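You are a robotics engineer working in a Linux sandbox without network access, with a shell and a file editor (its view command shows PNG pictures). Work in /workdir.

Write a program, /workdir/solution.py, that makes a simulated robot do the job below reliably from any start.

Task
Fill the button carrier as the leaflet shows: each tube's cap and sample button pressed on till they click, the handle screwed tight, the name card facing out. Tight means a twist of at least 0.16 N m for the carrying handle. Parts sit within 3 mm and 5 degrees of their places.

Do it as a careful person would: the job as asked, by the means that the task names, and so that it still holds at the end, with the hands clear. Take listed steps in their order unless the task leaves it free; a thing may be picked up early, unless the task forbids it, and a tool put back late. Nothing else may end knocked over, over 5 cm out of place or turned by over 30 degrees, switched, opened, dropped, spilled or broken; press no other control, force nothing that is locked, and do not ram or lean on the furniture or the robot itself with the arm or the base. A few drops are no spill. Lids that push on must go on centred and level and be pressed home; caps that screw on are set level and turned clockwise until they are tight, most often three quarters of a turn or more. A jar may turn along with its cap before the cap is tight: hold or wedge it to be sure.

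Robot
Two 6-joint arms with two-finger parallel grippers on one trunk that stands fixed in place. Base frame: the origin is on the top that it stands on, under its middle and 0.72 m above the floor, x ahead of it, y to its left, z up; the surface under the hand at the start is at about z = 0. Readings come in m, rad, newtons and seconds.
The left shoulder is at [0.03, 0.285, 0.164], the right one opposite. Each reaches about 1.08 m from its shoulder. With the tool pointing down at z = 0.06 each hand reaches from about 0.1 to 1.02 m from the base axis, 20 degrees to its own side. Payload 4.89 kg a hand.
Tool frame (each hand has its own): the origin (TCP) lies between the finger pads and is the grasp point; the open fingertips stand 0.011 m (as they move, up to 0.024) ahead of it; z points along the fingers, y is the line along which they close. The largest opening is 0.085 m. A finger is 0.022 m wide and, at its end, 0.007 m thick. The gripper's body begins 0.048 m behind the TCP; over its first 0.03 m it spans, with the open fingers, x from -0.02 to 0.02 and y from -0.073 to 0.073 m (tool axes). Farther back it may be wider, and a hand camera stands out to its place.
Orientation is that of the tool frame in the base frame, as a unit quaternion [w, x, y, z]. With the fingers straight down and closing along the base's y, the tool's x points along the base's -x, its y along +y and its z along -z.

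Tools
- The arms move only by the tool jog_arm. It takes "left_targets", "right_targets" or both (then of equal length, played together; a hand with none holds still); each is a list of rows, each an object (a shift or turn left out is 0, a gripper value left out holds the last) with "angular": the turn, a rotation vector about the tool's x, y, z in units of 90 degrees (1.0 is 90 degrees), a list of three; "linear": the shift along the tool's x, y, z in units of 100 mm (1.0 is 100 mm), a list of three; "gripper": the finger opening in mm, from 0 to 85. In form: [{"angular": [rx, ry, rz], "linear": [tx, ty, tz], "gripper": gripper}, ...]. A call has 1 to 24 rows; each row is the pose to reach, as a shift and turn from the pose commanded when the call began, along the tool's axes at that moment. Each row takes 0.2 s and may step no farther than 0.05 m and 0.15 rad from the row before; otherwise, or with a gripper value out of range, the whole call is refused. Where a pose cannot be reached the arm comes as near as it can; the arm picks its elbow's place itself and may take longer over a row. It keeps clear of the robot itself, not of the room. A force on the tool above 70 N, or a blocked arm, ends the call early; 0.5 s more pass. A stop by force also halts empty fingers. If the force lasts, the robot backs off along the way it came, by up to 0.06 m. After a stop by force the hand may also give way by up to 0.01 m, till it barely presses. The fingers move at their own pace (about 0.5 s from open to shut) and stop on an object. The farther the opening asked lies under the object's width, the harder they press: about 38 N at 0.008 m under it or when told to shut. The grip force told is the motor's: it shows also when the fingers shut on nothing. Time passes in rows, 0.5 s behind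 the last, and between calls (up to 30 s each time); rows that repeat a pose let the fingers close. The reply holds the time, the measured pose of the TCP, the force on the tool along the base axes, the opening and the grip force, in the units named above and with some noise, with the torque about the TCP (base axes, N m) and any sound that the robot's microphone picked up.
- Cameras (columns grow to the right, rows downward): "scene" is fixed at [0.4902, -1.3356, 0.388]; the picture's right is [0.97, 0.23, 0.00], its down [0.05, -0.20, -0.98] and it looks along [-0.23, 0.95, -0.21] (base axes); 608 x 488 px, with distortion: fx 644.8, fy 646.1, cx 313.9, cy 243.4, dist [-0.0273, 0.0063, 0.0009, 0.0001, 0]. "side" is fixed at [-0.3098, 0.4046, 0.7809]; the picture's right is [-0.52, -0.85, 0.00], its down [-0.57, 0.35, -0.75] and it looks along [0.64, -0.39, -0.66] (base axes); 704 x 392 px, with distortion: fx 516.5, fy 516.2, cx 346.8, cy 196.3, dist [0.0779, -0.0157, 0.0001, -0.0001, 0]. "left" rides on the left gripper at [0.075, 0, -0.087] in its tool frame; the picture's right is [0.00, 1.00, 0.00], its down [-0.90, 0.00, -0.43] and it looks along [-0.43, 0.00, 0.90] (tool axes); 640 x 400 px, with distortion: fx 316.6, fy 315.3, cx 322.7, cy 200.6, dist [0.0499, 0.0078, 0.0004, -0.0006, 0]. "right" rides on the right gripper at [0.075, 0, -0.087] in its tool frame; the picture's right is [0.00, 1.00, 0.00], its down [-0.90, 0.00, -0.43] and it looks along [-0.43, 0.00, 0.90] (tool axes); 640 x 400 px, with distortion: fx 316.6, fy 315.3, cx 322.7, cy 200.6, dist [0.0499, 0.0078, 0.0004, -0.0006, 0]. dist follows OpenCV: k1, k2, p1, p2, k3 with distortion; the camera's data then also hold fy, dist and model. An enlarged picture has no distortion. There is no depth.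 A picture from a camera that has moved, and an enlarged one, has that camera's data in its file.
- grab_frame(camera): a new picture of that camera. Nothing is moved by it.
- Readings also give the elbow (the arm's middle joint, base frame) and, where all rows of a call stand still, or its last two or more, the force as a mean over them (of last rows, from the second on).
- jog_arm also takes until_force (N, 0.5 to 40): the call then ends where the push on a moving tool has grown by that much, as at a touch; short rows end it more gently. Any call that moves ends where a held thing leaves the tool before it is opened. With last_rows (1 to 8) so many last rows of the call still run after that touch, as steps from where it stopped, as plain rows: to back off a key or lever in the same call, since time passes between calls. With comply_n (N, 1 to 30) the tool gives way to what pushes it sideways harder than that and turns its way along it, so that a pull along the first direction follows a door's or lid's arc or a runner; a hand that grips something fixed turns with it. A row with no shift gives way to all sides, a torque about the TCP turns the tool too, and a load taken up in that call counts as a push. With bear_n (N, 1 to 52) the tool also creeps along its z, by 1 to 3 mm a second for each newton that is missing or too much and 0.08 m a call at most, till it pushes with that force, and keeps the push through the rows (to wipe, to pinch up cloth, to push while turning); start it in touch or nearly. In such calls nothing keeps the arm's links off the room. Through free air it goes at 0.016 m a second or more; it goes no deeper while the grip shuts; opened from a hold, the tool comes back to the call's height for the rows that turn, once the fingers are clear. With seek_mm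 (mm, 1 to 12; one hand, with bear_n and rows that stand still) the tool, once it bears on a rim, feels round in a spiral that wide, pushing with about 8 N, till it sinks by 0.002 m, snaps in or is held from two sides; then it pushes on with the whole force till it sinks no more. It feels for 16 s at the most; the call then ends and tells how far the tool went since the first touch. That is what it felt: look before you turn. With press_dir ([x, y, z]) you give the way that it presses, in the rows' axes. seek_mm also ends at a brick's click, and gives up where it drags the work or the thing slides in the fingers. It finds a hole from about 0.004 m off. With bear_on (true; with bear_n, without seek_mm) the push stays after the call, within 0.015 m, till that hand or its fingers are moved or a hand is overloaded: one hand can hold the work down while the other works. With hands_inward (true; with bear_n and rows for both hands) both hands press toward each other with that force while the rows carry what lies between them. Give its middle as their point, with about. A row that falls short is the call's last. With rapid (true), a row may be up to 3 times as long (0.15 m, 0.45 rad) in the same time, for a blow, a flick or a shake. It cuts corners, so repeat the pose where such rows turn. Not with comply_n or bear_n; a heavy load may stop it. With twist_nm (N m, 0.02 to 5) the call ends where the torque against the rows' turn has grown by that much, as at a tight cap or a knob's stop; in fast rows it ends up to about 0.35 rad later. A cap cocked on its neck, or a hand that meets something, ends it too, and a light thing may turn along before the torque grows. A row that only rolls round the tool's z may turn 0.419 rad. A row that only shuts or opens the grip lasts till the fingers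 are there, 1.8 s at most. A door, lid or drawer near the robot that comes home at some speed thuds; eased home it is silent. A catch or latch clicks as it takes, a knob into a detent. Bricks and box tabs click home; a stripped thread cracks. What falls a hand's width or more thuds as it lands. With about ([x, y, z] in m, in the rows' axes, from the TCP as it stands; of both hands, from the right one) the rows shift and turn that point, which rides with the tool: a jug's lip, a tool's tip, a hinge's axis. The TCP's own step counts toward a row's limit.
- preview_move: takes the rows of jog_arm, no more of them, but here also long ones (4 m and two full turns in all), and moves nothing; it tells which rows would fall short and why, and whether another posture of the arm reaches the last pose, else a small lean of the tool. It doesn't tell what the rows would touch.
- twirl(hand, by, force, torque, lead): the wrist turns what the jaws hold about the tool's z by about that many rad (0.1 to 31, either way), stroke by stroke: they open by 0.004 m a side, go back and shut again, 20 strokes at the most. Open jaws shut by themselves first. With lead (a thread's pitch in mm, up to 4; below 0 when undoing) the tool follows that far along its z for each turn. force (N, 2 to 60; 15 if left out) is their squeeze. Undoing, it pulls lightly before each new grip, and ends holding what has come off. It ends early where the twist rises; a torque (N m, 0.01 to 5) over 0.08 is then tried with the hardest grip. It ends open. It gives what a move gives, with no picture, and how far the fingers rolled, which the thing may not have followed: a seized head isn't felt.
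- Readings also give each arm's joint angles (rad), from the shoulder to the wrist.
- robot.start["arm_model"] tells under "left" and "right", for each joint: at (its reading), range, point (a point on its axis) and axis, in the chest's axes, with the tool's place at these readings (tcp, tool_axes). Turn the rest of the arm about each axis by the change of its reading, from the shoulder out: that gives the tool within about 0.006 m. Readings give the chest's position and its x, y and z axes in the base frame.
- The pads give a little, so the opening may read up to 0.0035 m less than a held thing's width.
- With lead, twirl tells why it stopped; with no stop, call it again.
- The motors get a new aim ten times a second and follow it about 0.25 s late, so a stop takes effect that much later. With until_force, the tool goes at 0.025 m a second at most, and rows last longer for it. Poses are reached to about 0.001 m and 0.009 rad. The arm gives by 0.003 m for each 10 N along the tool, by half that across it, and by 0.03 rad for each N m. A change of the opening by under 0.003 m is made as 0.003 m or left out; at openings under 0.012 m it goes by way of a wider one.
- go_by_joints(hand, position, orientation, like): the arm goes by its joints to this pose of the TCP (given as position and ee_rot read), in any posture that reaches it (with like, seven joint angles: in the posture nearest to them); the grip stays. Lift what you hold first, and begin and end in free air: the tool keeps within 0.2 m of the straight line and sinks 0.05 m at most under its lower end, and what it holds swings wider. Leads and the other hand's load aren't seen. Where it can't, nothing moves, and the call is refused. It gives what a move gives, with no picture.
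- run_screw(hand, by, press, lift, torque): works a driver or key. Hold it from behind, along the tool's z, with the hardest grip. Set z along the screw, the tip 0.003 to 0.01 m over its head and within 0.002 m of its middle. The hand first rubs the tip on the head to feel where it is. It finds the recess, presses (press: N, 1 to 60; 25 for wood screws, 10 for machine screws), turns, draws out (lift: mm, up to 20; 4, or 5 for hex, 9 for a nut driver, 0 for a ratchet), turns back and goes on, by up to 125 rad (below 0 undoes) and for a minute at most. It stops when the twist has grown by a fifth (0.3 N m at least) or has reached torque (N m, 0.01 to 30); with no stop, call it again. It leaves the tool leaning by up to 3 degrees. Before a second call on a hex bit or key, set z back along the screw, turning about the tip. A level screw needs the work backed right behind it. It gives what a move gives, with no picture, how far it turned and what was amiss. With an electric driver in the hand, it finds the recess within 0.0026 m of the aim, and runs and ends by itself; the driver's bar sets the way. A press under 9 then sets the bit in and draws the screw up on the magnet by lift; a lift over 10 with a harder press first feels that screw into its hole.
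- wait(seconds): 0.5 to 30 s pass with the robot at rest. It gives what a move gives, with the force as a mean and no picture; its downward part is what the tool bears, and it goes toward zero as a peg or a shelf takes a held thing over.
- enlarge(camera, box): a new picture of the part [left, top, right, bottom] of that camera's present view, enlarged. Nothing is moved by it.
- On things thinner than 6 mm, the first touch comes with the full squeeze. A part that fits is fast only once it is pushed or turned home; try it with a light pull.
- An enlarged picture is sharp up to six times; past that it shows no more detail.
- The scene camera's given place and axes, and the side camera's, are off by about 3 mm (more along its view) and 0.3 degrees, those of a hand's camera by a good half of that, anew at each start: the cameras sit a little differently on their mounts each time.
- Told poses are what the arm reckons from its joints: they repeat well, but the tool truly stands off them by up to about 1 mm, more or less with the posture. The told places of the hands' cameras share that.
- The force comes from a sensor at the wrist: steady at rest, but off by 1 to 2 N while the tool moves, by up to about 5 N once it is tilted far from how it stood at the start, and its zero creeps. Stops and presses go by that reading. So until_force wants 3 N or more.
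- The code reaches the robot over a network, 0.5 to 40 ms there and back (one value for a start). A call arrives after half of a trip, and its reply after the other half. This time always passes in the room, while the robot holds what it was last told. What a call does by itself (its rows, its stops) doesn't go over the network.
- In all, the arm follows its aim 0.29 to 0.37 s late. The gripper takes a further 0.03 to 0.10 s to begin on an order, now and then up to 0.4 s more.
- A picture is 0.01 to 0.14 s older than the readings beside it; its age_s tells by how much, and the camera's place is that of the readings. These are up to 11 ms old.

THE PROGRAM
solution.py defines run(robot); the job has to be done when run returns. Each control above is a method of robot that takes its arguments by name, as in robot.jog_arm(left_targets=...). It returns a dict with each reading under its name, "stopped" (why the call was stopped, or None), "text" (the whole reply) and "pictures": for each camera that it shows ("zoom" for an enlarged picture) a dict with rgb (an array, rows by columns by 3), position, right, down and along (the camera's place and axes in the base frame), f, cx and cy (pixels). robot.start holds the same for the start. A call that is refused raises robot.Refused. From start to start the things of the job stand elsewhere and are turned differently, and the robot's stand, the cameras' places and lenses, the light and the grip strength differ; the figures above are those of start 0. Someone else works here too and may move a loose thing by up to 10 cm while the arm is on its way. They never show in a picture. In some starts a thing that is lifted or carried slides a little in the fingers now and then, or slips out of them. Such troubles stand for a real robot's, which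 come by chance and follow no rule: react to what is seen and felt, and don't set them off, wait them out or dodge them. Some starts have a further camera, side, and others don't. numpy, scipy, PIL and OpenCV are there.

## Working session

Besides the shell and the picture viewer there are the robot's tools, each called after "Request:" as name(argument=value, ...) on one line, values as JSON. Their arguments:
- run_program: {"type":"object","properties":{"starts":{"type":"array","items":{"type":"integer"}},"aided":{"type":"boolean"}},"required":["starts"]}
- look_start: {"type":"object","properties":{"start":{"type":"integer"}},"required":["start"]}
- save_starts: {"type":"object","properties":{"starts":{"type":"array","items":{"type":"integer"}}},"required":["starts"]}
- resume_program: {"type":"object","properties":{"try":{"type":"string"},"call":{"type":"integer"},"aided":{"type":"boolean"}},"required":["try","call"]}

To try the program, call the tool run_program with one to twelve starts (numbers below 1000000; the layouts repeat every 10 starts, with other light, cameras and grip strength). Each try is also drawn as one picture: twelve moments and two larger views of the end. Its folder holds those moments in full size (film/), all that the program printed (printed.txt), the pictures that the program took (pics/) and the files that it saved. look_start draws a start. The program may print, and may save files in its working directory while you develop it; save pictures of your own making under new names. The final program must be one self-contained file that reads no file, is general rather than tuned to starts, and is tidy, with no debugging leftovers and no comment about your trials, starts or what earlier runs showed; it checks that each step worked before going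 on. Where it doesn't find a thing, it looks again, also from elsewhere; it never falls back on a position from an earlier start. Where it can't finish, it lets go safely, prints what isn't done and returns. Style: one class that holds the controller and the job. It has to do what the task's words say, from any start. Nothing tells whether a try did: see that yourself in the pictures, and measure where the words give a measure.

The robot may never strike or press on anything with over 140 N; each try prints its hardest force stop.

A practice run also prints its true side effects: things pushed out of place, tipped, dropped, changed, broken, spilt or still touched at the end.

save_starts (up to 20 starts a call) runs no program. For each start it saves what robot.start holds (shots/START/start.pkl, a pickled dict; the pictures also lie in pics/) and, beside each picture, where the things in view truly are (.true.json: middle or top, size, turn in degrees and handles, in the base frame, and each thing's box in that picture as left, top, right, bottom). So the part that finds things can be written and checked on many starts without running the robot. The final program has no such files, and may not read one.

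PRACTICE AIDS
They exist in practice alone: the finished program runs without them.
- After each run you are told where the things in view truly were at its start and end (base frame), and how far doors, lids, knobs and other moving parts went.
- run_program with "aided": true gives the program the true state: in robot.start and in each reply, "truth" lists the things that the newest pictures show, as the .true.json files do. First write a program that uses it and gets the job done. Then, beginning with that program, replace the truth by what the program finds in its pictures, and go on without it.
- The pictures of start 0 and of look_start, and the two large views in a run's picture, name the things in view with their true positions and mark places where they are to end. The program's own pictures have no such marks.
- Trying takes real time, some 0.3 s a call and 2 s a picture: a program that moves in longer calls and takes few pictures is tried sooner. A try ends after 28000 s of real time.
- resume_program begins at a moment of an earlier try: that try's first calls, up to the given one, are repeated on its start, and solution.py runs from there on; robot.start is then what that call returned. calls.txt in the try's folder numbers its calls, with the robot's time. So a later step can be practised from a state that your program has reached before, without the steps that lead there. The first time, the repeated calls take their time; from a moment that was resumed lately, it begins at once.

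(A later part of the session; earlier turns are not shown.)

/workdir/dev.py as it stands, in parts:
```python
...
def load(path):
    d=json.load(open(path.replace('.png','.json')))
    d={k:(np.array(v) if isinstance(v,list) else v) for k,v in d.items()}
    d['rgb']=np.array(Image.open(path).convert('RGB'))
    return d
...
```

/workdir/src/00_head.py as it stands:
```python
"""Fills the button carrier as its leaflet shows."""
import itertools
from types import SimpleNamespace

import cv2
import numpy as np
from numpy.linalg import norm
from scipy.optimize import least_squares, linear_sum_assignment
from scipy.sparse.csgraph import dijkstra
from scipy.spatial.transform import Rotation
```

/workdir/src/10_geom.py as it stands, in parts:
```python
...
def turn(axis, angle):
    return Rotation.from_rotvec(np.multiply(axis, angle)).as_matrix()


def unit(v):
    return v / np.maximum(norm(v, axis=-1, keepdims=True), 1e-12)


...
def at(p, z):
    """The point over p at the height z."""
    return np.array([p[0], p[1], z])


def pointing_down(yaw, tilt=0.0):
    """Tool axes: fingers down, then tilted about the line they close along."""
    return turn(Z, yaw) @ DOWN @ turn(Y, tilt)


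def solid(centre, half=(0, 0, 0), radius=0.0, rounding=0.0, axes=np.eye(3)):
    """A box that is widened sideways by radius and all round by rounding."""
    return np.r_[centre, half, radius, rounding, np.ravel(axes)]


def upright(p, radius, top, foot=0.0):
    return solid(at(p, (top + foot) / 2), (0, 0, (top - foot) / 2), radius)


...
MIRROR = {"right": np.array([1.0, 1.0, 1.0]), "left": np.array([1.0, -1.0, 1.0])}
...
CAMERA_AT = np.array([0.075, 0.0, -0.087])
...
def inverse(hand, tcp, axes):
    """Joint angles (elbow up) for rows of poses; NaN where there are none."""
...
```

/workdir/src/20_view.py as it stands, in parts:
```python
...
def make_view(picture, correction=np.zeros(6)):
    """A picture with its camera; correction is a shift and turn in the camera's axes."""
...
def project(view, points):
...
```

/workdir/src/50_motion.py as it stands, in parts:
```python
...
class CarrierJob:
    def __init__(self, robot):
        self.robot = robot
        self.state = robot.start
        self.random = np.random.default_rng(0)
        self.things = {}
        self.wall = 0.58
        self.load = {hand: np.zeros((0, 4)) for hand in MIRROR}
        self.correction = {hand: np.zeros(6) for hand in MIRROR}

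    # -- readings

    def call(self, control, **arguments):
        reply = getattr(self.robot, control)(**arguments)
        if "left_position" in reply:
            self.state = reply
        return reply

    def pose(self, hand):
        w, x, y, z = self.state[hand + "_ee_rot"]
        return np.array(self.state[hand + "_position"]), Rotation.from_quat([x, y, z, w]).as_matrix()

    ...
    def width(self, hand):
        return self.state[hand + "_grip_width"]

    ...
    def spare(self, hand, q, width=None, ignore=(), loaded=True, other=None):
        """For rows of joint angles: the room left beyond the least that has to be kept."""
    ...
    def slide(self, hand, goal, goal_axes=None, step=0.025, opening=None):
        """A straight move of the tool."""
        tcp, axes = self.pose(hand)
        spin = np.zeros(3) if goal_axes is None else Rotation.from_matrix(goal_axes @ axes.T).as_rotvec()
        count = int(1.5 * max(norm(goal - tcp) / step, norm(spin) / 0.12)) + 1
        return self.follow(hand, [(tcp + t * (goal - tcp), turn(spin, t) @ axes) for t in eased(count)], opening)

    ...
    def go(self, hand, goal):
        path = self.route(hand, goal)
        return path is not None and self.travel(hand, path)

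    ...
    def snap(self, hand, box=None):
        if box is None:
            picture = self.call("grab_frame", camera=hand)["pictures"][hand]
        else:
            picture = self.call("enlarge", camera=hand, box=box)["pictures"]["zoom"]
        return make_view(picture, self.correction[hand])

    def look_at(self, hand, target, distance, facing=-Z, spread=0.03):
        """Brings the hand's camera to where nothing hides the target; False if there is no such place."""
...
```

View /workdir/v/m.png

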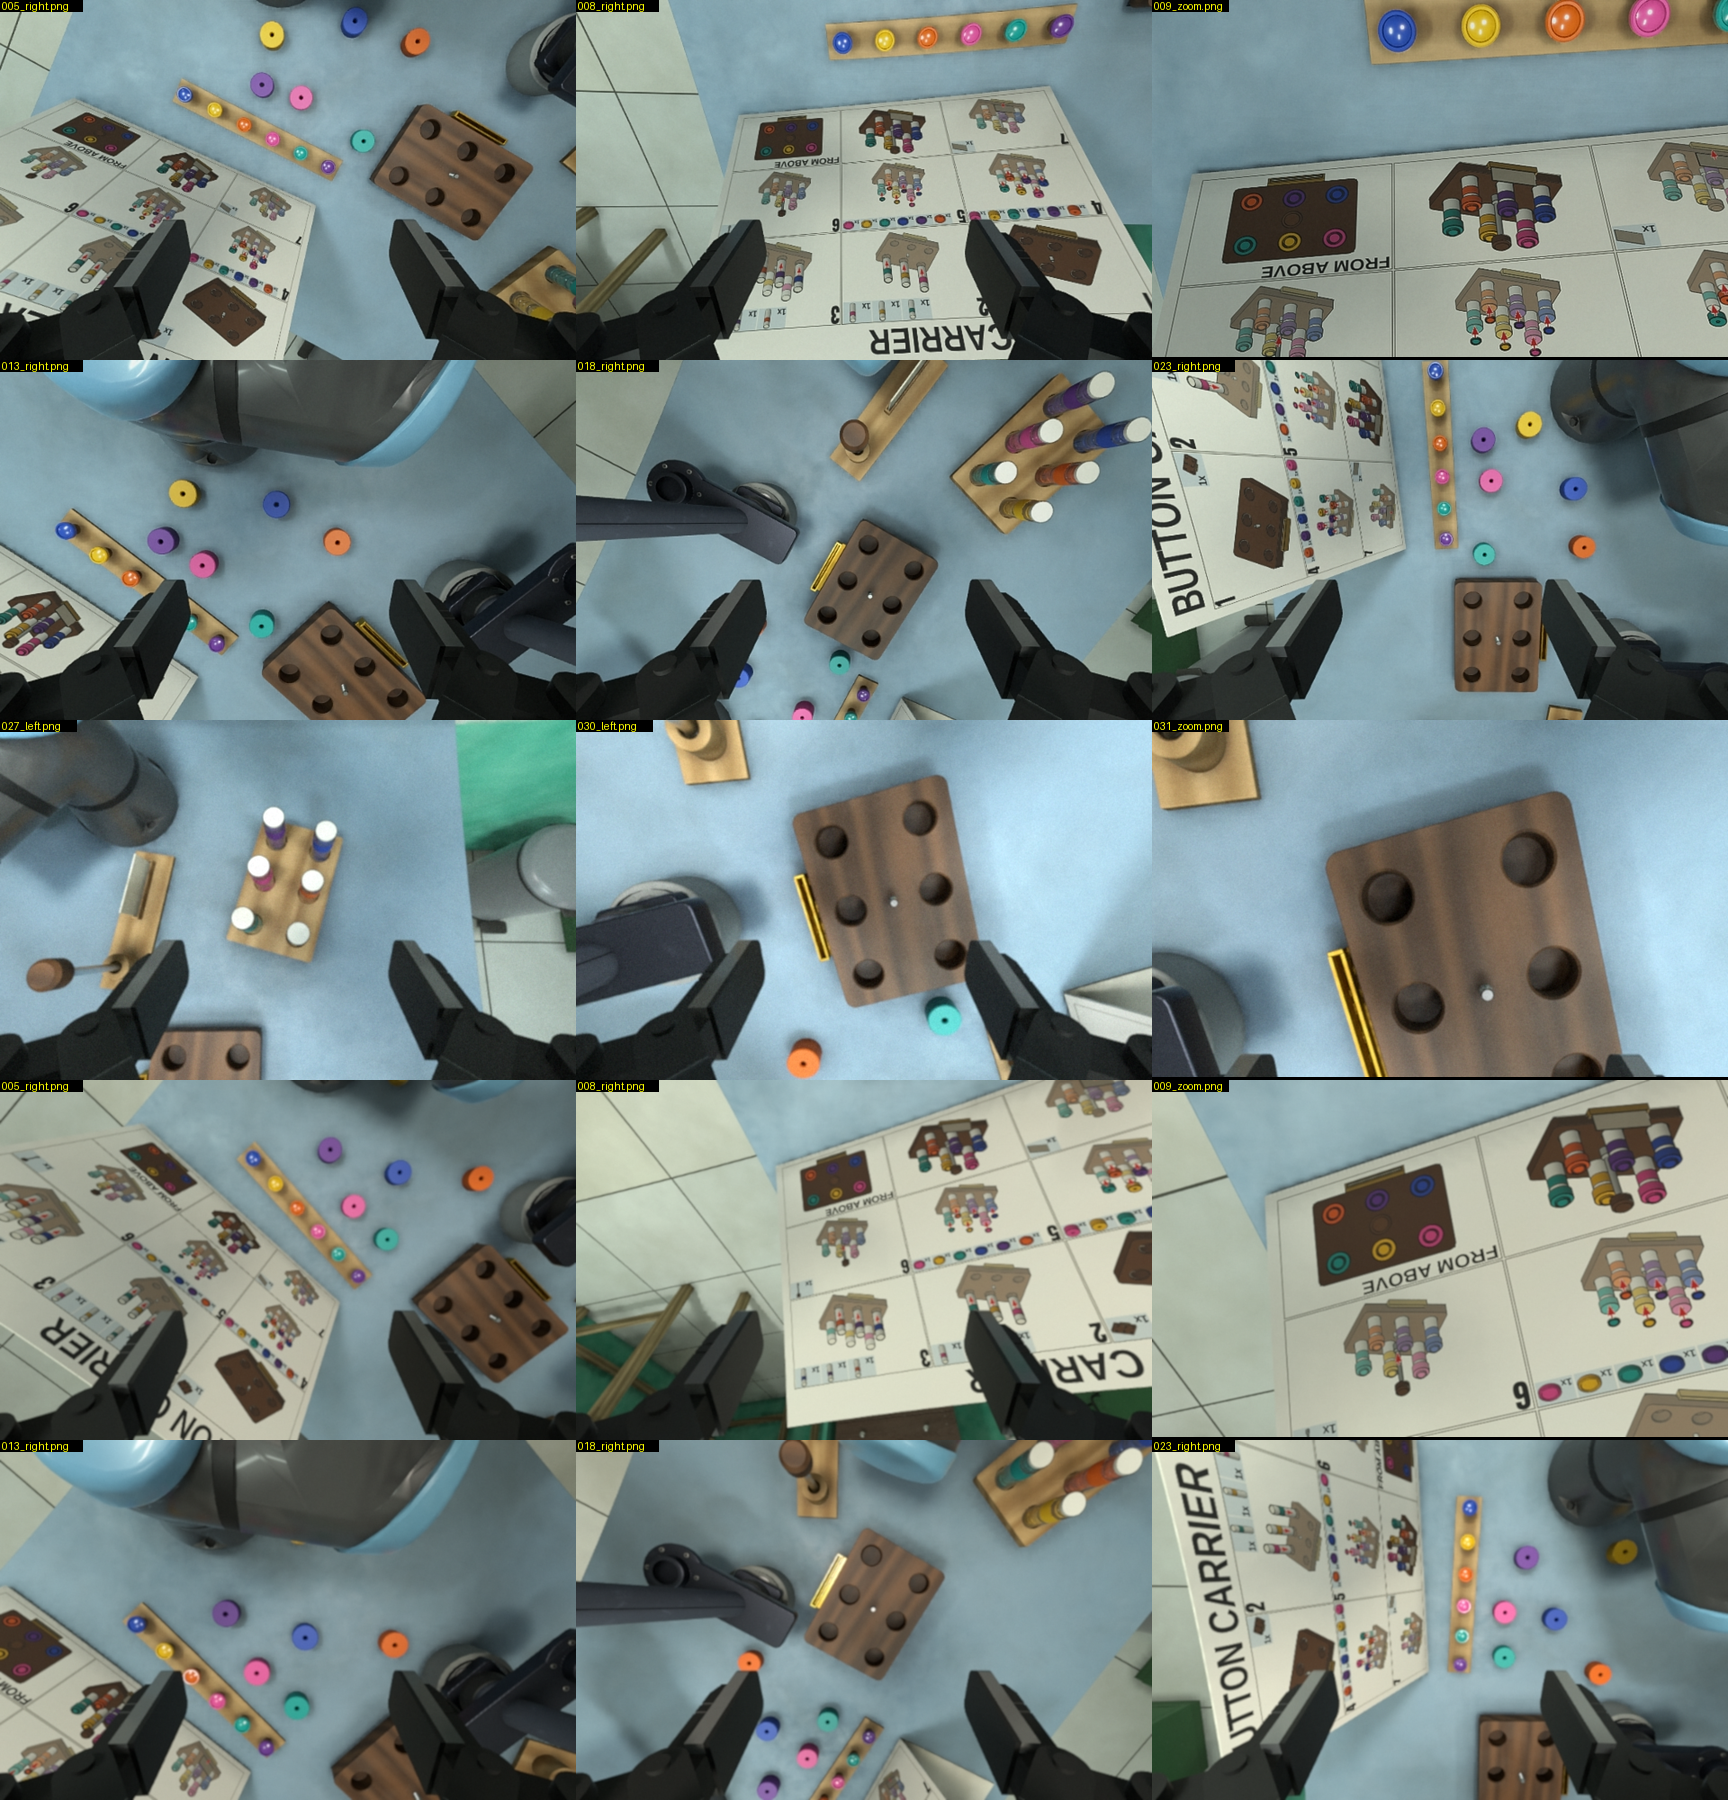

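```bash
cd /workdir; cat >> src/50_motion.py <<'EOF'

    def stand_at(self, hand, eye, yaw, tilt):
        """Brings the hand's camera to this place; the angles are the tool's, in degrees."""
        axes = pointing_down(*np.radians([yaw, tilt]))
        q = inverse(hand, eye - axes @ CAMERA_AT, axes)[0]
        return self.spare(hand, q)[0] > 0.005 and self.go(hand, q)

    def snap_at(self, hand, point, radius):
        """An enlarged picture of what lies within radius of the point."""
        tcp, axes = self.pose(hand)
        shift, mount = self.mount[hand]
        whole = SimpleNamespace(**vars(self.lenses[hand]))
        whole.eye, whole.axes = tcp + axes @ shift, axes @ mount
        size = np.array(whole.rgb.shape[1::-1])
        depth = (point - whole.eye) @ whole.axes[:, 2]
        half = size / size[1] * np.clip(whole.lens[0, 0] * radius / depth, size[1] / 10, size[1] / 2)
        middle = np.clip(project(whole, point), half, size - half)
        return self.snap(hand, [int(round(v)) for v in np.r_[middle - half, middle + half]])
EOF
python3 - <<'EOF'
s=open('/workdir/src/50_motion.py').read()
s=s.replace('''for hand in MIRROR}

    # -- readings''','''for hand in MIRROR}
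        self.lenses = {hand: make_view(robot.start["pictures"][hand]) for hand in MIRROR}
        self.mount = {}
        for hand, view in self.lenses.items():
            tcp, axes = self.pose(hand)
            self.mount[hand] = (view.eye - tcp) @ axes, axes.T @ view.axes

    # -- readings''')
open('/workdir/src/50_motion.py','w').write(s)
EOF
cat > exp_collect.py <<'EOF'
import pickle
def run(robot):
    j=CarrierJob(robot); T={t['name']:t for t in robot.start['truth']}; D={}
    c=T['name card']; a=np.radians(c['yaw']); d=np.array([np.cos(a),np.sin(a),0]); knob=at(c['centre']+0.115*d,0.148)
    j.things['leaflet']=[solid((T['blue sample button']['centre'][0]+0.17,-0.35,0.13),(0.002,0.3,0.155),axes=turn(Y,0.52))]
    j.things['handle']=[upright(knob,0.018,0.15)]
    j.things['tubes']=[upright(t['centre'],0.015,0.1) for n,t in T.items() if 'tube' in n]
    j.wall=0.69 if T['pink sample button']['centre'][0]<0.27 else 0.595
    def S(tag,h,P=None,r=None):
        j.call('wait',seconds=0.5); v=j.snap(h) if P is None else j.snap_at(h,np.array(P),r)
        D[tag]=dict(pic=v.picture,hand=h,pose=j.pose(h),width=j.width(h))
    j.slide('right',at(j.pose('right')[0],0.36))
    for tag,e,y,t in (('A',(0.30,-0.25,0.48),0,18),('C',(0.2,0.0,0.5),0,35),('B',(0.36,-0.25,0.34),0,62)):
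        if j.stand_at('right',np.array(e),y,t): S(tag,'right')
        else: print('no',tag)
    b=np.array(T['blue sample button']['centre'])
    if j.look_at('right',b+[0.09,-0.04,0.04],0.3,unit(np.array([0.45,0,-0.85]))): S('leaf','right',b+[0.09,-0.04,0.04],0.09)
    rng=np.random.default_rng(int(1e4*robot.start['left_position'][2]))
    for n in rng.permutation([n for n in T if 'cap' in n])[:2].tolist()+rng.permutation([n for n in T if 'sample' in n])[:2].tolist():
        P=np.array(T[n]['centre'])
        if j.look_at('right',P,0.21): S(n,'right',P,0.045)
        else: print('no',n)
    car=np.array([0.16,0.075,0.03]) if j.wall>0.6 else np.array([0.21,0,0.03])
    def cal(h,yaws):
        for k,(y,t,z) in enumerate(yaws):
            R=pointing_down(*np.radians([y,t])); q=inverse(h,at(car,z)-R@[0,0,0.0],R)[0]
            if j.spare(h,q)[0]>0.005 and j.go(h,q): S(f'cal{h}{k}',h,car,0.13)
            else: print('no cal',h,k)
    cal('right',((-60,0,0.15),(30,0,0.15),(120,0,0.15),(30,20,0.22)))
    if j.look_at('right',np.array(c['centre']),0.26): S('card','right',c['centre'],0.06)
    else: print('no card')
    j.stand_at('right',np.array((0.30,-0.3,0.48)),0,18)
    if j.stand_at('left',np.array((0.42,0.27,0.48)),0,35): S('D','left')
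    else: print('no D')
    for n in rng.permutation([n for n in T if 'tube' in n])[:2].tolist():
        P=at(T[n]['centre'],0.08)
        if j.look_at('left',P,0.21,unit(np.array([0.3,0,-1]))): S(n,'left',P,0.06)
        else: print('no',n)
    if j.look_at('left',knob,0.2): S('knob','left',knob,0.05)
    else: print('no knob')
    cal('left',((60,0,0.15),(-30,0,0.15),(-120,0,0.15),(-30,20,0.22)))
    pickle.dump(dict(D=D,T=T,mount=j.mount),open('data.pkl','wb'))
EOF
cat src/00_head.py src/10_geom.py src/20_view.py src/50_motion.py exp_collect.py > solution.py
python3 - <<'EOF'
import pickle,numpy as np,os
os.chdir('/workdir')
exec(open('src/00_head.py').read()+open('src/10_geom.py').read()+open('src/20_view.py').read()+open('src/50_motion.py').read())
for s in (0,1,2,3,13,18):
    j=CarrierJob(SimpleNamespace(start=pickle.load(open(f'shots/{s}/start.pkl','rb'))))
    print([(np.round(m[0],4),np.round(m[1][:,2],3)) for m in j.mount.values()], j.lenses['left'].lens[:2].ravel(), j.lenses['left'].dist)
EOF
```

```text
[(array([ 0.076 , -0.0003, -0.0863]), array([-0.432,  0.001,  0.902])), (array([ 0.0751,  0.0005, -0.0866]), array([-0.43 ,  0.001,  0.903]))] [316.6   0.  322.7   0.  315.3 200.6] [ 0.0499  0.0078  0.0004 -0.0006  0.    ]
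[(array([ 0.0759,  0.0004, -0.0865]), array([-0.43 ,  0.001,  0.903])), (array([ 0.0751,  0.0001, -0.0865]), array([-0.429,  0.002,  0.903]))] [316.6   0.  322.7   0.  315.3 200.6] [ 0.0499  0.0078  0.0004 -0.0006  0.    ]
[(array([ 0.0747, -0.0008, -0.0865]), array([-0.431, -0.   ,  0.902])), (array([ 0.0753,  0.    , -0.0866]), array([-0.43 , -0.   ,  0.903]))] [316.6   0.  322.7   0.  315.3 200.6] [ 0.0499  0.0078  0.0004 -0.0006  0.    ]
[(array([ 0.0748,  0.0005, -0.0869]), array([-0.431,  0.   ,  0.903])), (array([ 0.0747, -0.0001, -0.0868]), array([-0.431,  0.001,  0.902]))] [316.6   0.  322.7   0.  315.3 200.6] [ 0.0499  0.0078  0.0004 -0.0006  0.    ]
[(array([ 0.0751, -0.0008, -0.0867]), array([-0.43 ,  0.   ,  0.903])), (array([ 0.0755, -0.0003, -0.0866]), array([-0.43 ,  0.   ,  0.903]))] [316.6   0.  322.7   0.  315.3 200.6] [ 0.0499  0.0078  0.0004 -0.0006  0.    ]
[(array([ 0.0747, -0.0006, -0.087 ]), array([-0.429, -0.002,  0.903])), (array([ 0.0753,  0.0001, -0.0869]), array([-0.428, -0.002,  0.904]))] [316.6   0.  322.7   0.  315.3 200.6] [ 0.0499  0.0078  0.0004 -0.0006  0.    ]
```

Request:
run_program(starts=[20,21,22,23,24,25,26,27,28,29], aided=true)

```text
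start 20: the program ran to its end; ended at 109 s after 68 calls; force stops 0; side effects: none; picture: runs/008_start20/film.png
truly, at the start (base frame, m): pink button tube middle [0.281, 0.287, 0.053], turned -105.0 degrees; yellow button tube middle [0.33, 0.203, 0.053], turned -105.0 degrees; teal button tube middle [0.263, 0.221, 0.053], turned -105.0 degrees; blue button tube middle [0.366, 0.334, 0.053], turned -105.0 degrees; purple button tube middle [0.299, 0.353, 0.053], turned -105.0 degrees; orange button tube middle [0.348, 0.269, 0.053], turned -105.0 degrees; name card middle [0.099, 0.274, 0.033], turned -98.0 degrees; pink cap middle [0.224, -0.29, 0.01], turned 165.0 degrees; pink sample button middle [0.302, -0.296, 0.018], turned -177.0 degrees; yellow cap middle [0.168, -0.373, 0.01], turned -160.0 degrees; yellow sample button middle [0.308, -0.396, 0.018], turned -177.0 degrees; teal cap middle [0.232, -0.169, 0.01], turned -173.0 degrees; teal sample button middle [0.299, -0.247, 0.018], turned -177.0 degrees; blue cap middle [0.092, -0.276, 0.01], turned 170.0 degrees; blue sample button middle [0.31, -0.446, 0.018], turned -177.0 degrees; purple cap middle [0.238, -0.352, 0.01], turned -180.0 degrees
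truly, at the end (base frame, m): pink button tube middle [0.281, 0.287, 0.053], turned -105.0 degrees; yellow button tube middle [0.33, 0.203, 0.053], turned -105.0 degrees; teal button tube middle [0.263, 0.221, 0.053], turned -105.0 degrees; blue button tube middle [0.366, 0.334, 0.053], turned -105.0 degrees; purple button tube middle [0.299, 0.353, 0.053], turned -105.0 degrees; orange button tube middle [0.348, 0.269, 0.053], turned -105.0 degrees; name card middle [0.099, 0.274, 0.033], turned -98.0 degrees; pink cap middle [0.224, -0.29, 0.01], turned 165.0 degrees; pink sample button middle [0.302, -0.296, 0.018], turned -177.0 degrees; yellow cap middle [0.168, -0.373, 0.01], turned -160.0 degrees; yellow sample button middle [0.308, -0.396, 0.018], turned -177.0 degrees; teal cap middle [0.232, -0.169, 0.01], turned -173.0 degrees; teal sample button middle [0.299, -0.247, 0.018], turned -177.0 degrees; blue cap middle [0.092, -0.276, 0.01], turned 170.0 degrees; blue sample button middle [0.31, -0.446, 0.018], turned -177.0 degrees; purple cap middle [0.238, -0.352, 0.01], turned -180.0 degrees

start 21: the program ran to its end; ended at 102 s after 66 calls; force stops 0; side effects: none; picture: runs/008_start21/film.png
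truly, at the start (base frame, m): pink button tube middle [0.266, 0.218, 0.053], turned -81.0 degrees; yellow button tube middle [0.346, 0.162, 0.053], turned -81.0 degrees; teal button tube middle [0.277, 0.15, 0.053], turned -81.0 degrees; blue button tube middle [0.324, 0.296, 0.053], turned -81.0 degrees; purple button tube middle [0.255, 0.285, 0.053], turned -81.0 degrees; orange button tube middle [0.335, 0.229, 0.053], turned -81.0 degrees; name card middle [0.04, 0.277, 0.033], turned -75.0 degrees; pink cap middle [0.216, -0.307, 0.01], turned 176.0 degrees; pink sample button middle [0.3, -0.306, 0.018], turned 176.0 degrees; yellow cap middle [0.075, -0.297, 0.01], turned -160.0 degrees; yellow sample button middle [0.293, -0.406, 0.018], turned 176.0 degrees; teal cap middle [0.219, -0.229, 0.01], turned -179.0 degrees; teal sample button middle [0.303, -0.256, 0.018], turned 176.0 degrees; blue cap middle [0.08, -0.195, 0.01], turned 154.0 degrees; blue sample button middle [0.29, -0.456, 0.018], turned 176.0 degrees; purple cap middle [0.21, -0.413, 0.01], turned 153.0 degrees
truly, at the end (base frame, m): pink button tube middle [0.266, 0.218, 0.053], turned -81.0 degrees; yellow button tube middle [0.346, 0.162, 0.053], turned -81.0 degrees; teal button tube middle [0.277, 0.15, 0.053], turned -81.0 degrees; blue button tube middle [0.324, 0.296, 0.053], turned -81.0 degrees; purple button tube middle [0.255, 0.285, 0.053], turned -81.0 degrees; orange button tube middle [0.335, 0.229, 0.053], turned -81.0 degrees; name card middle [0.04, 0.277, 0.033], turned -75.0 degrees; pink cap middle [0.216, -0.307, 0.01], turned 176.0 degrees; pink sample button middle [0.3, -0.306, 0.018], turned 176.0 degrees; yellow cap middle [0.075, -0.297, 0.01], turned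 -160.0 degrees; yellow sample button middle [0.293, -0.406, 0.018], turned 176.0 degrees; teal cap middle [0.219, -0.229, 0.01], turned -179.0 degrees; teal sample button middle [0.303, -0.256, 0.018], turned 176.0 degrees; blue cap middle [0.08, -0.195, 0.01], turned 154.0 degrees; blue sample button middle [0.29, -0.456, 0.018], turned 176.0 degrees; purple cap middle [0.21, -0.413, 0.01], turned 153.0 degrees

start 22: the program ran to its end; ended at 110 s after 68 calls; force stops 0; side effects: none; picture: runs/008_start22/film.png
truly, at the start (base frame, m): pink button tube middle [0.331, 0.257, 0.053], turned -64.0 degrees; yellow button tube middle [0.423, 0.227, 0.053], turned -64.0 degrees; teal button tube middle [0.361, 0.196, 0.053], turned -64.0 degrees; blue button tube middle [0.363, 0.349, 0.053], turned -64.0 degrees; purple button tube middle [0.3, 0.318, 0.053], turned -64.0 degrees; orange button tube middle [0.393, 0.288, 0.053], turned -64.0 degrees; name card middle [0.044, 0.242, 0.033], turned -97.0 degrees; pink cap middle [0.221, -0.299, 0.01], turned -175.0 degrees; pink sample button middle [0.33, -0.226, 0.018], turned -176.0 degrees; yellow cap middle [0.07, -0.309, 0.01], turned 158.0 degrees; yellow sample button middle [0.337, -0.326, 0.018], turned -176.0 degrees; teal cap middle [0.094, -0.201, 0.01], turned -143.0 degrees; teal sample button middle [0.326, -0.177, 0.018], turned -176.0 degrees; blue cap middle [0.241, -0.239, 0.01], turned -167.0 degrees; blue sample button middle [0.34, -0.376, 0.018], turned -176.0 degrees; purple cap middle [0.139, -0.303, 0.01], turned 176.0 degrees
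truly, at the end (base frame, m): pink button tube middle [0.331, 0.257, 0.053], turned -64.0 degrees; yellow button tube middle [0.423, 0.227, 0.053], turned -64.0 degrees; teal button tube middle [0.361, 0.196, 0.053], turned -64.0 degrees; blue button tube middle [0.363, 0.349, 0.053], turned -64.0 degrees; purple button tube middle [0.3, 0.318, 0.053], turned -64.0 degrees; orange button tube middle [0.393, 0.288, 0.053], turned -64.0 degrees; name card middle [0.044, 0.242, 0.033], turned -97.0 degrees; pink cap middle [0.221, -0.299, 0.01], turned -175.0 degrees; pink sample button middle [0.33, -0.226, 0.018], turned -176.0 degrees; yellow cap middle [0.07, -0.309, 0.01], turned 158.0 degrees; yellow sample button middle [0.337, -0.326, 0.018], turned -176.0 degrees; teal cap middle [0.094, -0.201, 0.01], turned -143.0 degrees; teal sample button middle [0.326, -0.177, 0.018], turned -176.0 degrees; blue cap middle [0.241, -0.239, 0.01], turned -167.0 degrees; blue sample button middle [0.34, -0.376, 0.018], turned -176.0 degrees; purple cap middle [0.139, -0.303, 0.01], turned 176.0 degrees

start 23: the program ran to its end; ended at 121 s after 69 calls; force stops 0; side effects: none; picture: runs/008_start23/film.png
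truly, at the start (base frame, m): pink button tube middle [0.294, 0.259, 0.053], turned -108.0 degrees; yellow button tube middle [0.339, 0.172, 0.053], turned -108.0 degrees; teal button tube middle [0.273, 0.194, 0.053], turned -108.0 degrees; blue button tube middle [0.381, 0.302, 0.053], turned -108.0 degrees; purple button tube middle [0.315, 0.323, 0.053], turned -108.0 degrees; orange button tube middle [0.36, 0.237, 0.053], turned -108.0 degrees; name card middle [0.168, 0.355, 0.033], turned -97.0 degrees; pink cap middle [0.228, -0.3, 0.01], turned 153.0 degrees; pink sample button middle [0.314, -0.329, 0.018], turned -177.0 degrees; yellow cap middle [0.164, -0.369, 0.01], turned 153.0 degrees; yellow sample button middle [0.32, -0.428, 0.018], turned -177.0 degrees; teal cap middle [0.218, -0.175, 0.01], turned -177.0 degrees; teal sample button middle [0.311, -0.279, 0.018], turned -177.0 degrees; blue cap middle [0.05, -0.219, 0.01], turned -177.0 degrees; blue sample button middle [0.322, -0.478, 0.018], turned -177.0 degrees; purple cap middle [0.225, -0.391, 0.01], turned -177.0 degrees
truly, at the end (base frame, m): pink button tube middle [0.294, 0.259, 0.053], turned -108.0 degrees; yellow button tube middle [0.339, 0.172, 0.053], turned -108.0 degrees; teal button tube middle [0.273, 0.194, 0.053], turned -108.0 degrees; blue button tube middle [0.381, 0.302, 0.053], turned -108.0 degrees; purple button tube middle [0.315, 0.323, 0.053], turned -108.0 degrees; orange button tube middle [0.36, 0.237, 0.053], turned -108.0 degrees; name card middle [0.168, 0.355, 0.033], turned -97.0 degrees; pink cap middle [0.228, -0.3, 0.01], turned 153.0 degrees; pink sample button middle [0.314, -0.329, 0.018], turned -177.0 degrees; yellow cap middle [0.164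, -0.369, 0.01], turned 153.0 degrees; yellow sample button middle [0.32, -0.428, 0.018], turned -177.0 degrees; teal cap middle [0.218, -0.175, 0.01], turned -177.0 degrees; teal sample button middle [0.311, -0.279, 0.018], turned -177.0 degrees; blue cap middle [0.05, -0.219, 0.01], turned -177.0 degrees; blue sample button middle [0.322, -0.478, 0.018], turned -177.0 degrees; purple cap middle [0.225, -0.391, 0.01], turned -177.0 degrees

start 24: the program ran to its end; ended at 110 s after 64 calls; force stops 0; side effects: none; picture: runs/008_start24/film.png
truly, at the start (base frame, m): pink button tube middle [0.31, 0.264, 0.053], turned -101.0 degrees; yellow button tube middle [0.366, 0.184, 0.053], turned -101.0 degrees; teal button tube middle [0.297, 0.197, 0.053], turned -101.0 degrees; blue button tube middle [0.392, 0.317, 0.053], turned -101.0 degrees; purple button tube middle [0.323, 0.331, 0.053], turned -101.0 degrees; orange button tube middle [0.379, 0.25, 0.053], turned -101.0 degrees; name card middle [-0.025, 0.281, 0.033], turned -93.0 degrees; pink cap middle [0.167, -0.208, 0.01], turned -175.0 degrees; pink sample button middle [0.263, -0.166, 0.018], turned 175.0 degrees; yellow cap middle [0.055, -0.281, 0.01], turned 166.0 degrees; yellow sample button middle [0.255, -0.266, 0.018], turned 175.0 degrees; teal cap middle [0.162, -0.099, 0.01], turned 170.0 degrees; teal sample button middle [0.267, -0.116, 0.018], turned 175.0 degrees; blue cap middle [0.067, -0.205, 0.01], turned -179.0 degrees; blue sample button middle [0.251, -0.316, 0.018], turned 175.0 degrees; purple cap middle [0.141, -0.301, 0.01], turned -158.0 degrees
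truly, at the end (base frame, m): pink button tube middle [0.31, 0.264, 0.053], turned -101.0 degrees; yellow button tube middle [0.366, 0.184, 0.053], turned -101.0 degrees; teal button tube middle [0.297, 0.197, 0.053], turned -101.0 degrees; blue button tube middle [0.392, 0.317, 0.053], turned -101.0 degrees; purple button tube middle [0.323, 0.331, 0.053], turned -101.0 degrees; orange button tube middle [0.379, 0.25, 0.053], turned -101.0 degrees; name card middle [-0.025, 0.281, 0.033], turned -93.0 degrees; pink cap middle [0.167, -0.208, 0.01], turned -175.0 degrees; pink sample button middle [0.263, -0.166, 0.018], turned 175.0 degrees; yellow cap middle [0.055, -0.281, 0.01], turned 166.0 degrees; yellow sample button middle [0.255, -0.266, 0.018], turned 175.0 degrees; teal cap middle [0.162, -0.099, 0.01], turned 170.0 degrees; teal sample button middle [0.267, -0.116, 0.018], turned 175.0 degrees; blue cap middle [0.067, -0.205, 0.01], turned -179.0 degrees; blue sample button middle [0.251, -0.316, 0.018], turned 175.0 degrees; purple cap middle [0.141, -0.301, 0.01], turned -158.0 degrees
no card

start 25: the program ran to its end; ended at 118 s after 70 calls; force stops 0; side effects: none; picture: runs/008_start25/film.png
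truly, at the start (base frame, m): pink button tube middle [0.276, 0.249, 0.053], turned -58.0 degrees; yellow button tube middle [0.371, 0.229, 0.053], turned -58.0 degrees; teal button tube middle [0.312, 0.192, 0.053], turned -58.0 degrees; blue button tube middle [0.299, 0.344, 0.053], turned -58.0 degrees; purple button tube middle [0.24, 0.307, 0.053], turned -58.0 degrees; orange button tube middle [0.335, 0.286, 0.053], turned -58.0 degrees; name card middle [0.096, 0.234, 0.033], turned -128.0 degrees; pink cap middle [0.213, -0.302, 0.01], turned 178.0 degrees; pink sample button middle [0.309, -0.35, 0.018], turned 175.0 degrees; yellow cap middle [0.024, -0.301, 0.01], turned -175.0 degrees; yellow sample button middle [0.301, -0.45, 0.018], turned 175.0 degrees; teal cap middle [0.332, -0.115, 0.01], turned 162.0 degrees; teal sample button middle [0.313, -0.3, 0.018], turned 175.0 degrees; blue cap middle [0.079, -0.315, 0.01], turned 175.0 degrees; blue sample button middle [0.296, -0.5, 0.018], turned 175.0 degrees; purple cap middle [0.15, -0.322, 0.01], turned -179.0 degrees
truly, at the end (base frame, m): pink button tube middle [0.276, 0.249, 0.053], turned -58.0 degrees; yellow button tube middle [0.371, 0.229, 0.053], turned -58.0 degrees; teal button tube middle [0.312, 0.192, 0.053], turned -58.0 degrees; blue button tube middle [0.299, 0.344, 0.053], turned -58.0 degrees; purple button tube middle [0.24, 0.307, 0.053], turned -58.0 degrees; orange button tube middle [0.335, 0.286, 0.053], turned -58.0 degrees; name card middle [0.096, 0.234, 0.033], turned -128.0 degrees; pink cap middle [0.213, -0.302, 0.01], turned 178.0 degrees; pink sample button middle [0.309, -0.35, 0.018], turned 175.0 degrees; yellow cap middle [0.024, -0.301, 0.01],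 turned -175.0 degrees; yellow sample button middle [0.301, -0.45, 0.018], turned 175.0 degrees; teal cap middle [0.332, -0.115, 0.01], turned 162.0 degrees; teal sample button middle [0.313, -0.3, 0.018], turned 175.0 degrees; blue cap middle [0.079, -0.315, 0.01], turned 175.0 degrees; blue sample button middle [0.296, -0.5, 0.018], turned 175.0 degrees; purple cap middle [0.15, -0.322, 0.01], turned -179.0 degrees

start 26: the program ran to its end; ended at 107 s after 68 calls; force stops 0; side effects: none; picture: runs/008_start26/film.png
truly, at the start (base frame, m): pink button tube middle [0.28, 0.255, 0.053], turned -95.0 degrees; yellow button tube middle [0.345, 0.181, 0.053], turned -95.0 degrees; teal button tube middle [0.275, 0.187, 0.053], turned -95.0 degrees; blue button tube middle [0.355, 0.317, 0.053], turned -95.0 degrees; purple button tube middle [0.286, 0.323, 0.053], turned -95.0 degrees; orange button tube middle [0.35, 0.249, 0.053], turned -95.0 degrees; name card middle [0.049, 0.228, 0.033], turned -92.0 degrees; pink cap middle [0.255, -0.298, 0.01], turned -180.0 degrees; pink sample button middle [0.335, -0.321, 0.018], turned 179.0 degrees; yellow cap middle [0.064, -0.309, 0.01], turned 152.0 degrees; yellow sample button middle [0.333, -0.421, 0.018], turned 179.0 degrees; teal cap middle [0.1, -0.244, 0.01], turned -177.0 degrees; teal sample button middle [0.335, -0.271, 0.018], turned 179.0 degrees; blue cap middle [0.198, -0.302, 0.01], turned 176.0 degrees; blue sample button middle [0.332, -0.471, 0.018], turned 179.0 degrees; purple cap middle [0.257, -0.405, 0.01], turned -160.0 degrees
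truly, at the end (base frame, m): pink button tube middle [0.28, 0.255, 0.053], turned -95.0 degrees; yellow button tube middle [0.345, 0.181, 0.053], turned -95.0 degrees; teal button tube middle [0.275, 0.187, 0.053], turned -95.0 degrees; blue button tube middle [0.355, 0.317, 0.053], turned -95.0 degrees; purple button tube middle [0.286, 0.323, 0.053], turned -95.0 degrees; orange button tube middle [0.35, 0.249, 0.053], turned -95.0 degrees; name card middle [0.049, 0.228, 0.033], turned -92.0 degrees; pink cap middle [0.255, -0.298, 0.01], turned -180.0 degrees; pink sample button middle [0.335, -0.321, 0.018], turned 179.0 degrees; yellow cap middle [0.064, -0.309, 0.01], turned 152.0 degrees; yellow sample button middle [0.333, -0.421, 0.018], turned 179.0 degrees; teal cap middle [0.1, -0.244, 0.01], turned -177.0 degrees; teal sample button middle [0.335, -0.271, 0.018], turned 179.0 degrees; blue cap middle [0.198, -0.302, 0.01], turned 176.0 degrees; blue sample button middle [0.332, -0.471, 0.018], turned 179.0 degrees; purple cap middle [0.257, -0.405, 0.01], turned -160.0 degrees

start 27: the program ran to its end; ended at 105 s after 67 calls; force stops 0; side effects: none; picture: runs/008_start27/film.png
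truly, at the start (base frame, m): pink button tube middle [0.313, 0.254, 0.053], turned -95.0 degrees; yellow button tube middle [0.377, 0.181, 0.053], turned -95.0 degrees; teal button tube middle [0.308, 0.187, 0.053], turned -95.0 degrees; blue button tube middle [0.388, 0.317, 0.053], turned -95.0 degrees; purple button tube middle [0.318, 0.322, 0.053], turned -95.0 degrees; orange button tube middle [0.383, 0.249, 0.053], turned -95.0 degrees; name card middle [0.222, 0.389, 0.033], turned -97.0 degrees; pink cap middle [0.23, -0.274, 0.01], turned -178.0 degrees; pink sample button middle [0.298, -0.269, 0.018], turned 177.0 degrees; yellow cap middle [0.171, -0.359, 0.01], turned 161.0 degrees; yellow sample button middle [0.292, -0.369, 0.018], turned 177.0 degrees; teal cap middle [0.217, -0.165, 0.01], turned -175.0 degrees; teal sample button middle [0.301, -0.219, 0.018], turned 177.0 degrees; blue cap middle [0.074, -0.25, 0.01], turned -179.0 degrees; blue sample button middle [0.29, -0.419, 0.018], turned 177.0 degrees; purple cap middle [0.233, -0.33, 0.01], turned 180.0 degrees
truly, at the end (base frame, m): pink button tube middle [0.313, 0.254, 0.053], turned -95.0 degrees; yellow button tube middle [0.377, 0.181, 0.053], turned -95.0 degrees; teal button tube middle [0.308, 0.187, 0.053], turned -95.0 degrees; blue button tube middle [0.388, 0.317, 0.053], turned -95.0 degrees; purple button tube middle [0.318, 0.322, 0.053], turned -95.0 degrees; orange button tube middle [0.383, 0.249, 0.053], turned -95.0 degrees; name card middle [0.222, 0.389, 0.033], turned -97.0 degrees; pink cap middle [0.23, -0.274, 0.01], turned -178.0 degrees; pink sample button middle [0.298, -0.269, 0.018], turned 177.0 degrees; yellow cap middle [0.171, -0.359, 0.01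], turned 161.0 degrees; yellow sample button middle [0.292, -0.369, 0.018], turned 177.0 degrees; teal cap middle [0.217, -0.165, 0.01], turned -175.0 degrees; teal sample button middle [0.301, -0.219, 0.018], turned 177.0 degrees; blue cap middle [0.074, -0.25, 0.01], turned -179.0 degrees; blue sample button middle [0.29, -0.419, 0.018], turned 177.0 degrees; purple cap middle [0.233, -0.33, 0.01], turned 180.0 degrees

start 28: the program ran to its end; ended at 87 s after 49 calls; force stops 0; side effects: none; picture: runs/008_start28/film.png
truly, at the start (base frame, m): pink button tube middle [0.257, 0.397, 0.053], turned -111.0 degrees; yellow button tube middle [0.299, 0.309, 0.053], turned -111.0 degrees; teal button tube middle [0.233, 0.334, 0.053], turned -111.0 degrees; blue button tube middle [0.346, 0.437, 0.053], turned -111.0 degrees; purple button tube middle [0.281, 0.461, 0.053], turned -111.0 degrees; orange button tube middle [0.323, 0.373, 0.053], turned -111.0 degrees; name card middle [-0.051, 0.285, 0.033], turned -63.0 degrees; pink cap middle [0.194, -0.211, 0.01], turned 171.0 degrees; pink sample button middle [0.262, -0.222, 0.018], turned 177.0 degrees; yellow cap middle [0.015, -0.306, 0.01], turned 162.0 degrees; yellow sample button middle [0.257, -0.322, 0.018], turned 177.0 degrees; teal cap middle [0.192, -0.134, 0.01], turned -174.0 degrees; teal sample button middle [0.264, -0.173, 0.018], turned 177.0 degrees; blue cap middle [0.111, -0.199, 0.01], turned -150.0 degrees; blue sample button middle [0.255, -0.372, 0.018], turned 177.0 degrees; purple cap middle [0.163, -0.299, 0.01], turned 170.0 degrees
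truly, at the end (base frame, m): pink button tube middle [0.257, 0.397, 0.053], turned -111.0 degrees; yellow button tube middle [0.299, 0.309, 0.053], turned -111.0 degrees; teal button tube middle [0.233, 0.334, 0.053], turned -111.0 degrees; blue button tube middle [0.346, 0.437, 0.053], turned -111.0 degrees; purple button tube middle [0.281, 0.461, 0.053], turned -111.0 degrees; orange button tube middle [0.323, 0.373, 0.053], turned -111.0 degrees; name card middle [-0.051, 0.285, 0.033], turned -63.0 degrees; pink cap middle [0.194, -0.211, 0.01], turned 171.0 degrees; pink sample button middle [0.262, -0.222, 0.018], turned 177.0 degrees; yellow cap middle [0.015, -0.306, 0.01], turned 162.0 degrees; yellow sample button middle [0.257, -0.322, 0.018], turned 177.0 degrees; teal cap middle [0.192, -0.134, 0.01], turned -174.0 degrees; teal sample button middle [0.264, -0.173, 0.018], turned 177.0 degrees; blue cap middle [0.111, -0.199, 0.01], turned -150.0 degrees; blue sample button middle [0.255, -0.372, 0.018], turned 177.0 degrees; purple cap middle [0.163, -0.299, 0.01], turned 170.0 degrees
no card
no knob
no cal left 0
no cal left 1
no cal left 2
no cal left 3

start 29: the program ran to its end; ended at 104 s after 63 calls; force stops 0; side effects: none; picture: runs/008_start29/film.png
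truly, at the start (base frame, m): pink button tube middle [0.298, 0.303, 0.053], turned -124.0 degrees; yellow button tube middle [0.318, 0.207, 0.053], turned -124.0 degrees; teal button tube middle [0.26, 0.246, 0.053], turned -124.0 degrees; blue button tube middle [0.394, 0.321, 0.053], turned -124.0 degrees; purple button tube middle [0.336, 0.359, 0.053], turned -124.0 degrees; orange button tube middle [0.356, 0.264, 0.053], turned -124.0 degrees; name card middle [-0.011, 0.275, 0.033], turned -54.0 degrees; pink cap middle [0.227, -0.322, 0.01], turned -179.0 degrees; pink sample button middle [0.304, -0.321, 0.018], turned -176.0 degrees; yellow cap middle [0.164, -0.373, 0.01], turned 145.0 degrees; yellow sample button middle [0.312, -0.421, 0.018], turned -176.0 degrees; teal cap middle [0.333, -0.132, 0.01], turned -150.0 degrees; teal sample button middle [0.3, -0.272, 0.018], turned -176.0 degrees; blue cap middle [0.211, -0.189, 0.01], turned -173.0 degrees; blue sample button middle [0.315, -0.471, 0.018], turned -176.0 degrees; purple cap middle [0.234, -0.38, 0.01], turned 180.0 degrees
truly, at the end (base frame, m): pink button tube middle [0.298, 0.303, 0.053], turned -124.0 degrees; yellow button tube middle [0.318, 0.207, 0.053], turned -124.0 degrees; teal button tube middle [0.26, 0.246, 0.053], turned -124.0 degrees; blue button tube middle [0.394, 0.321, 0.053], turned -124.0 degrees; purple button tube middle [0.336, 0.359, 0.053], turned -124.0 degrees; orange button tube middle [0.356, 0.264, 0.053], turned -124.0 degrees; name card middle [-0.011, 0.275, 0.033], turned -54.0 degrees; pink cap middle [0.227, -0.322, 0.01], turned -179.0 degrees; pink sample button middle [0.304, -0.321, 0.018], turned -176.0 degrees; yellow cap middle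 [0.164, -0.373, 0.01], turned 145.0 degrees; yellow sample button middle [0.312, -0.421, 0.018], turned -176.0 degrees; teal cap middle [0.333, -0.132, 0.01], turned -150.0 degrees; teal sample button middle [0.3, -0.272, 0.018], turned -176.0 degrees; blue cap middle [0.211, -0.189, 0.01], turned -173.0 degrees; blue sample button middle [0.315, -0.471, 0.018], turned -176.0 degrees; purple cap middle [0.234, -0.38, 0.01], turned 180.0 degrees
no card
no D
```

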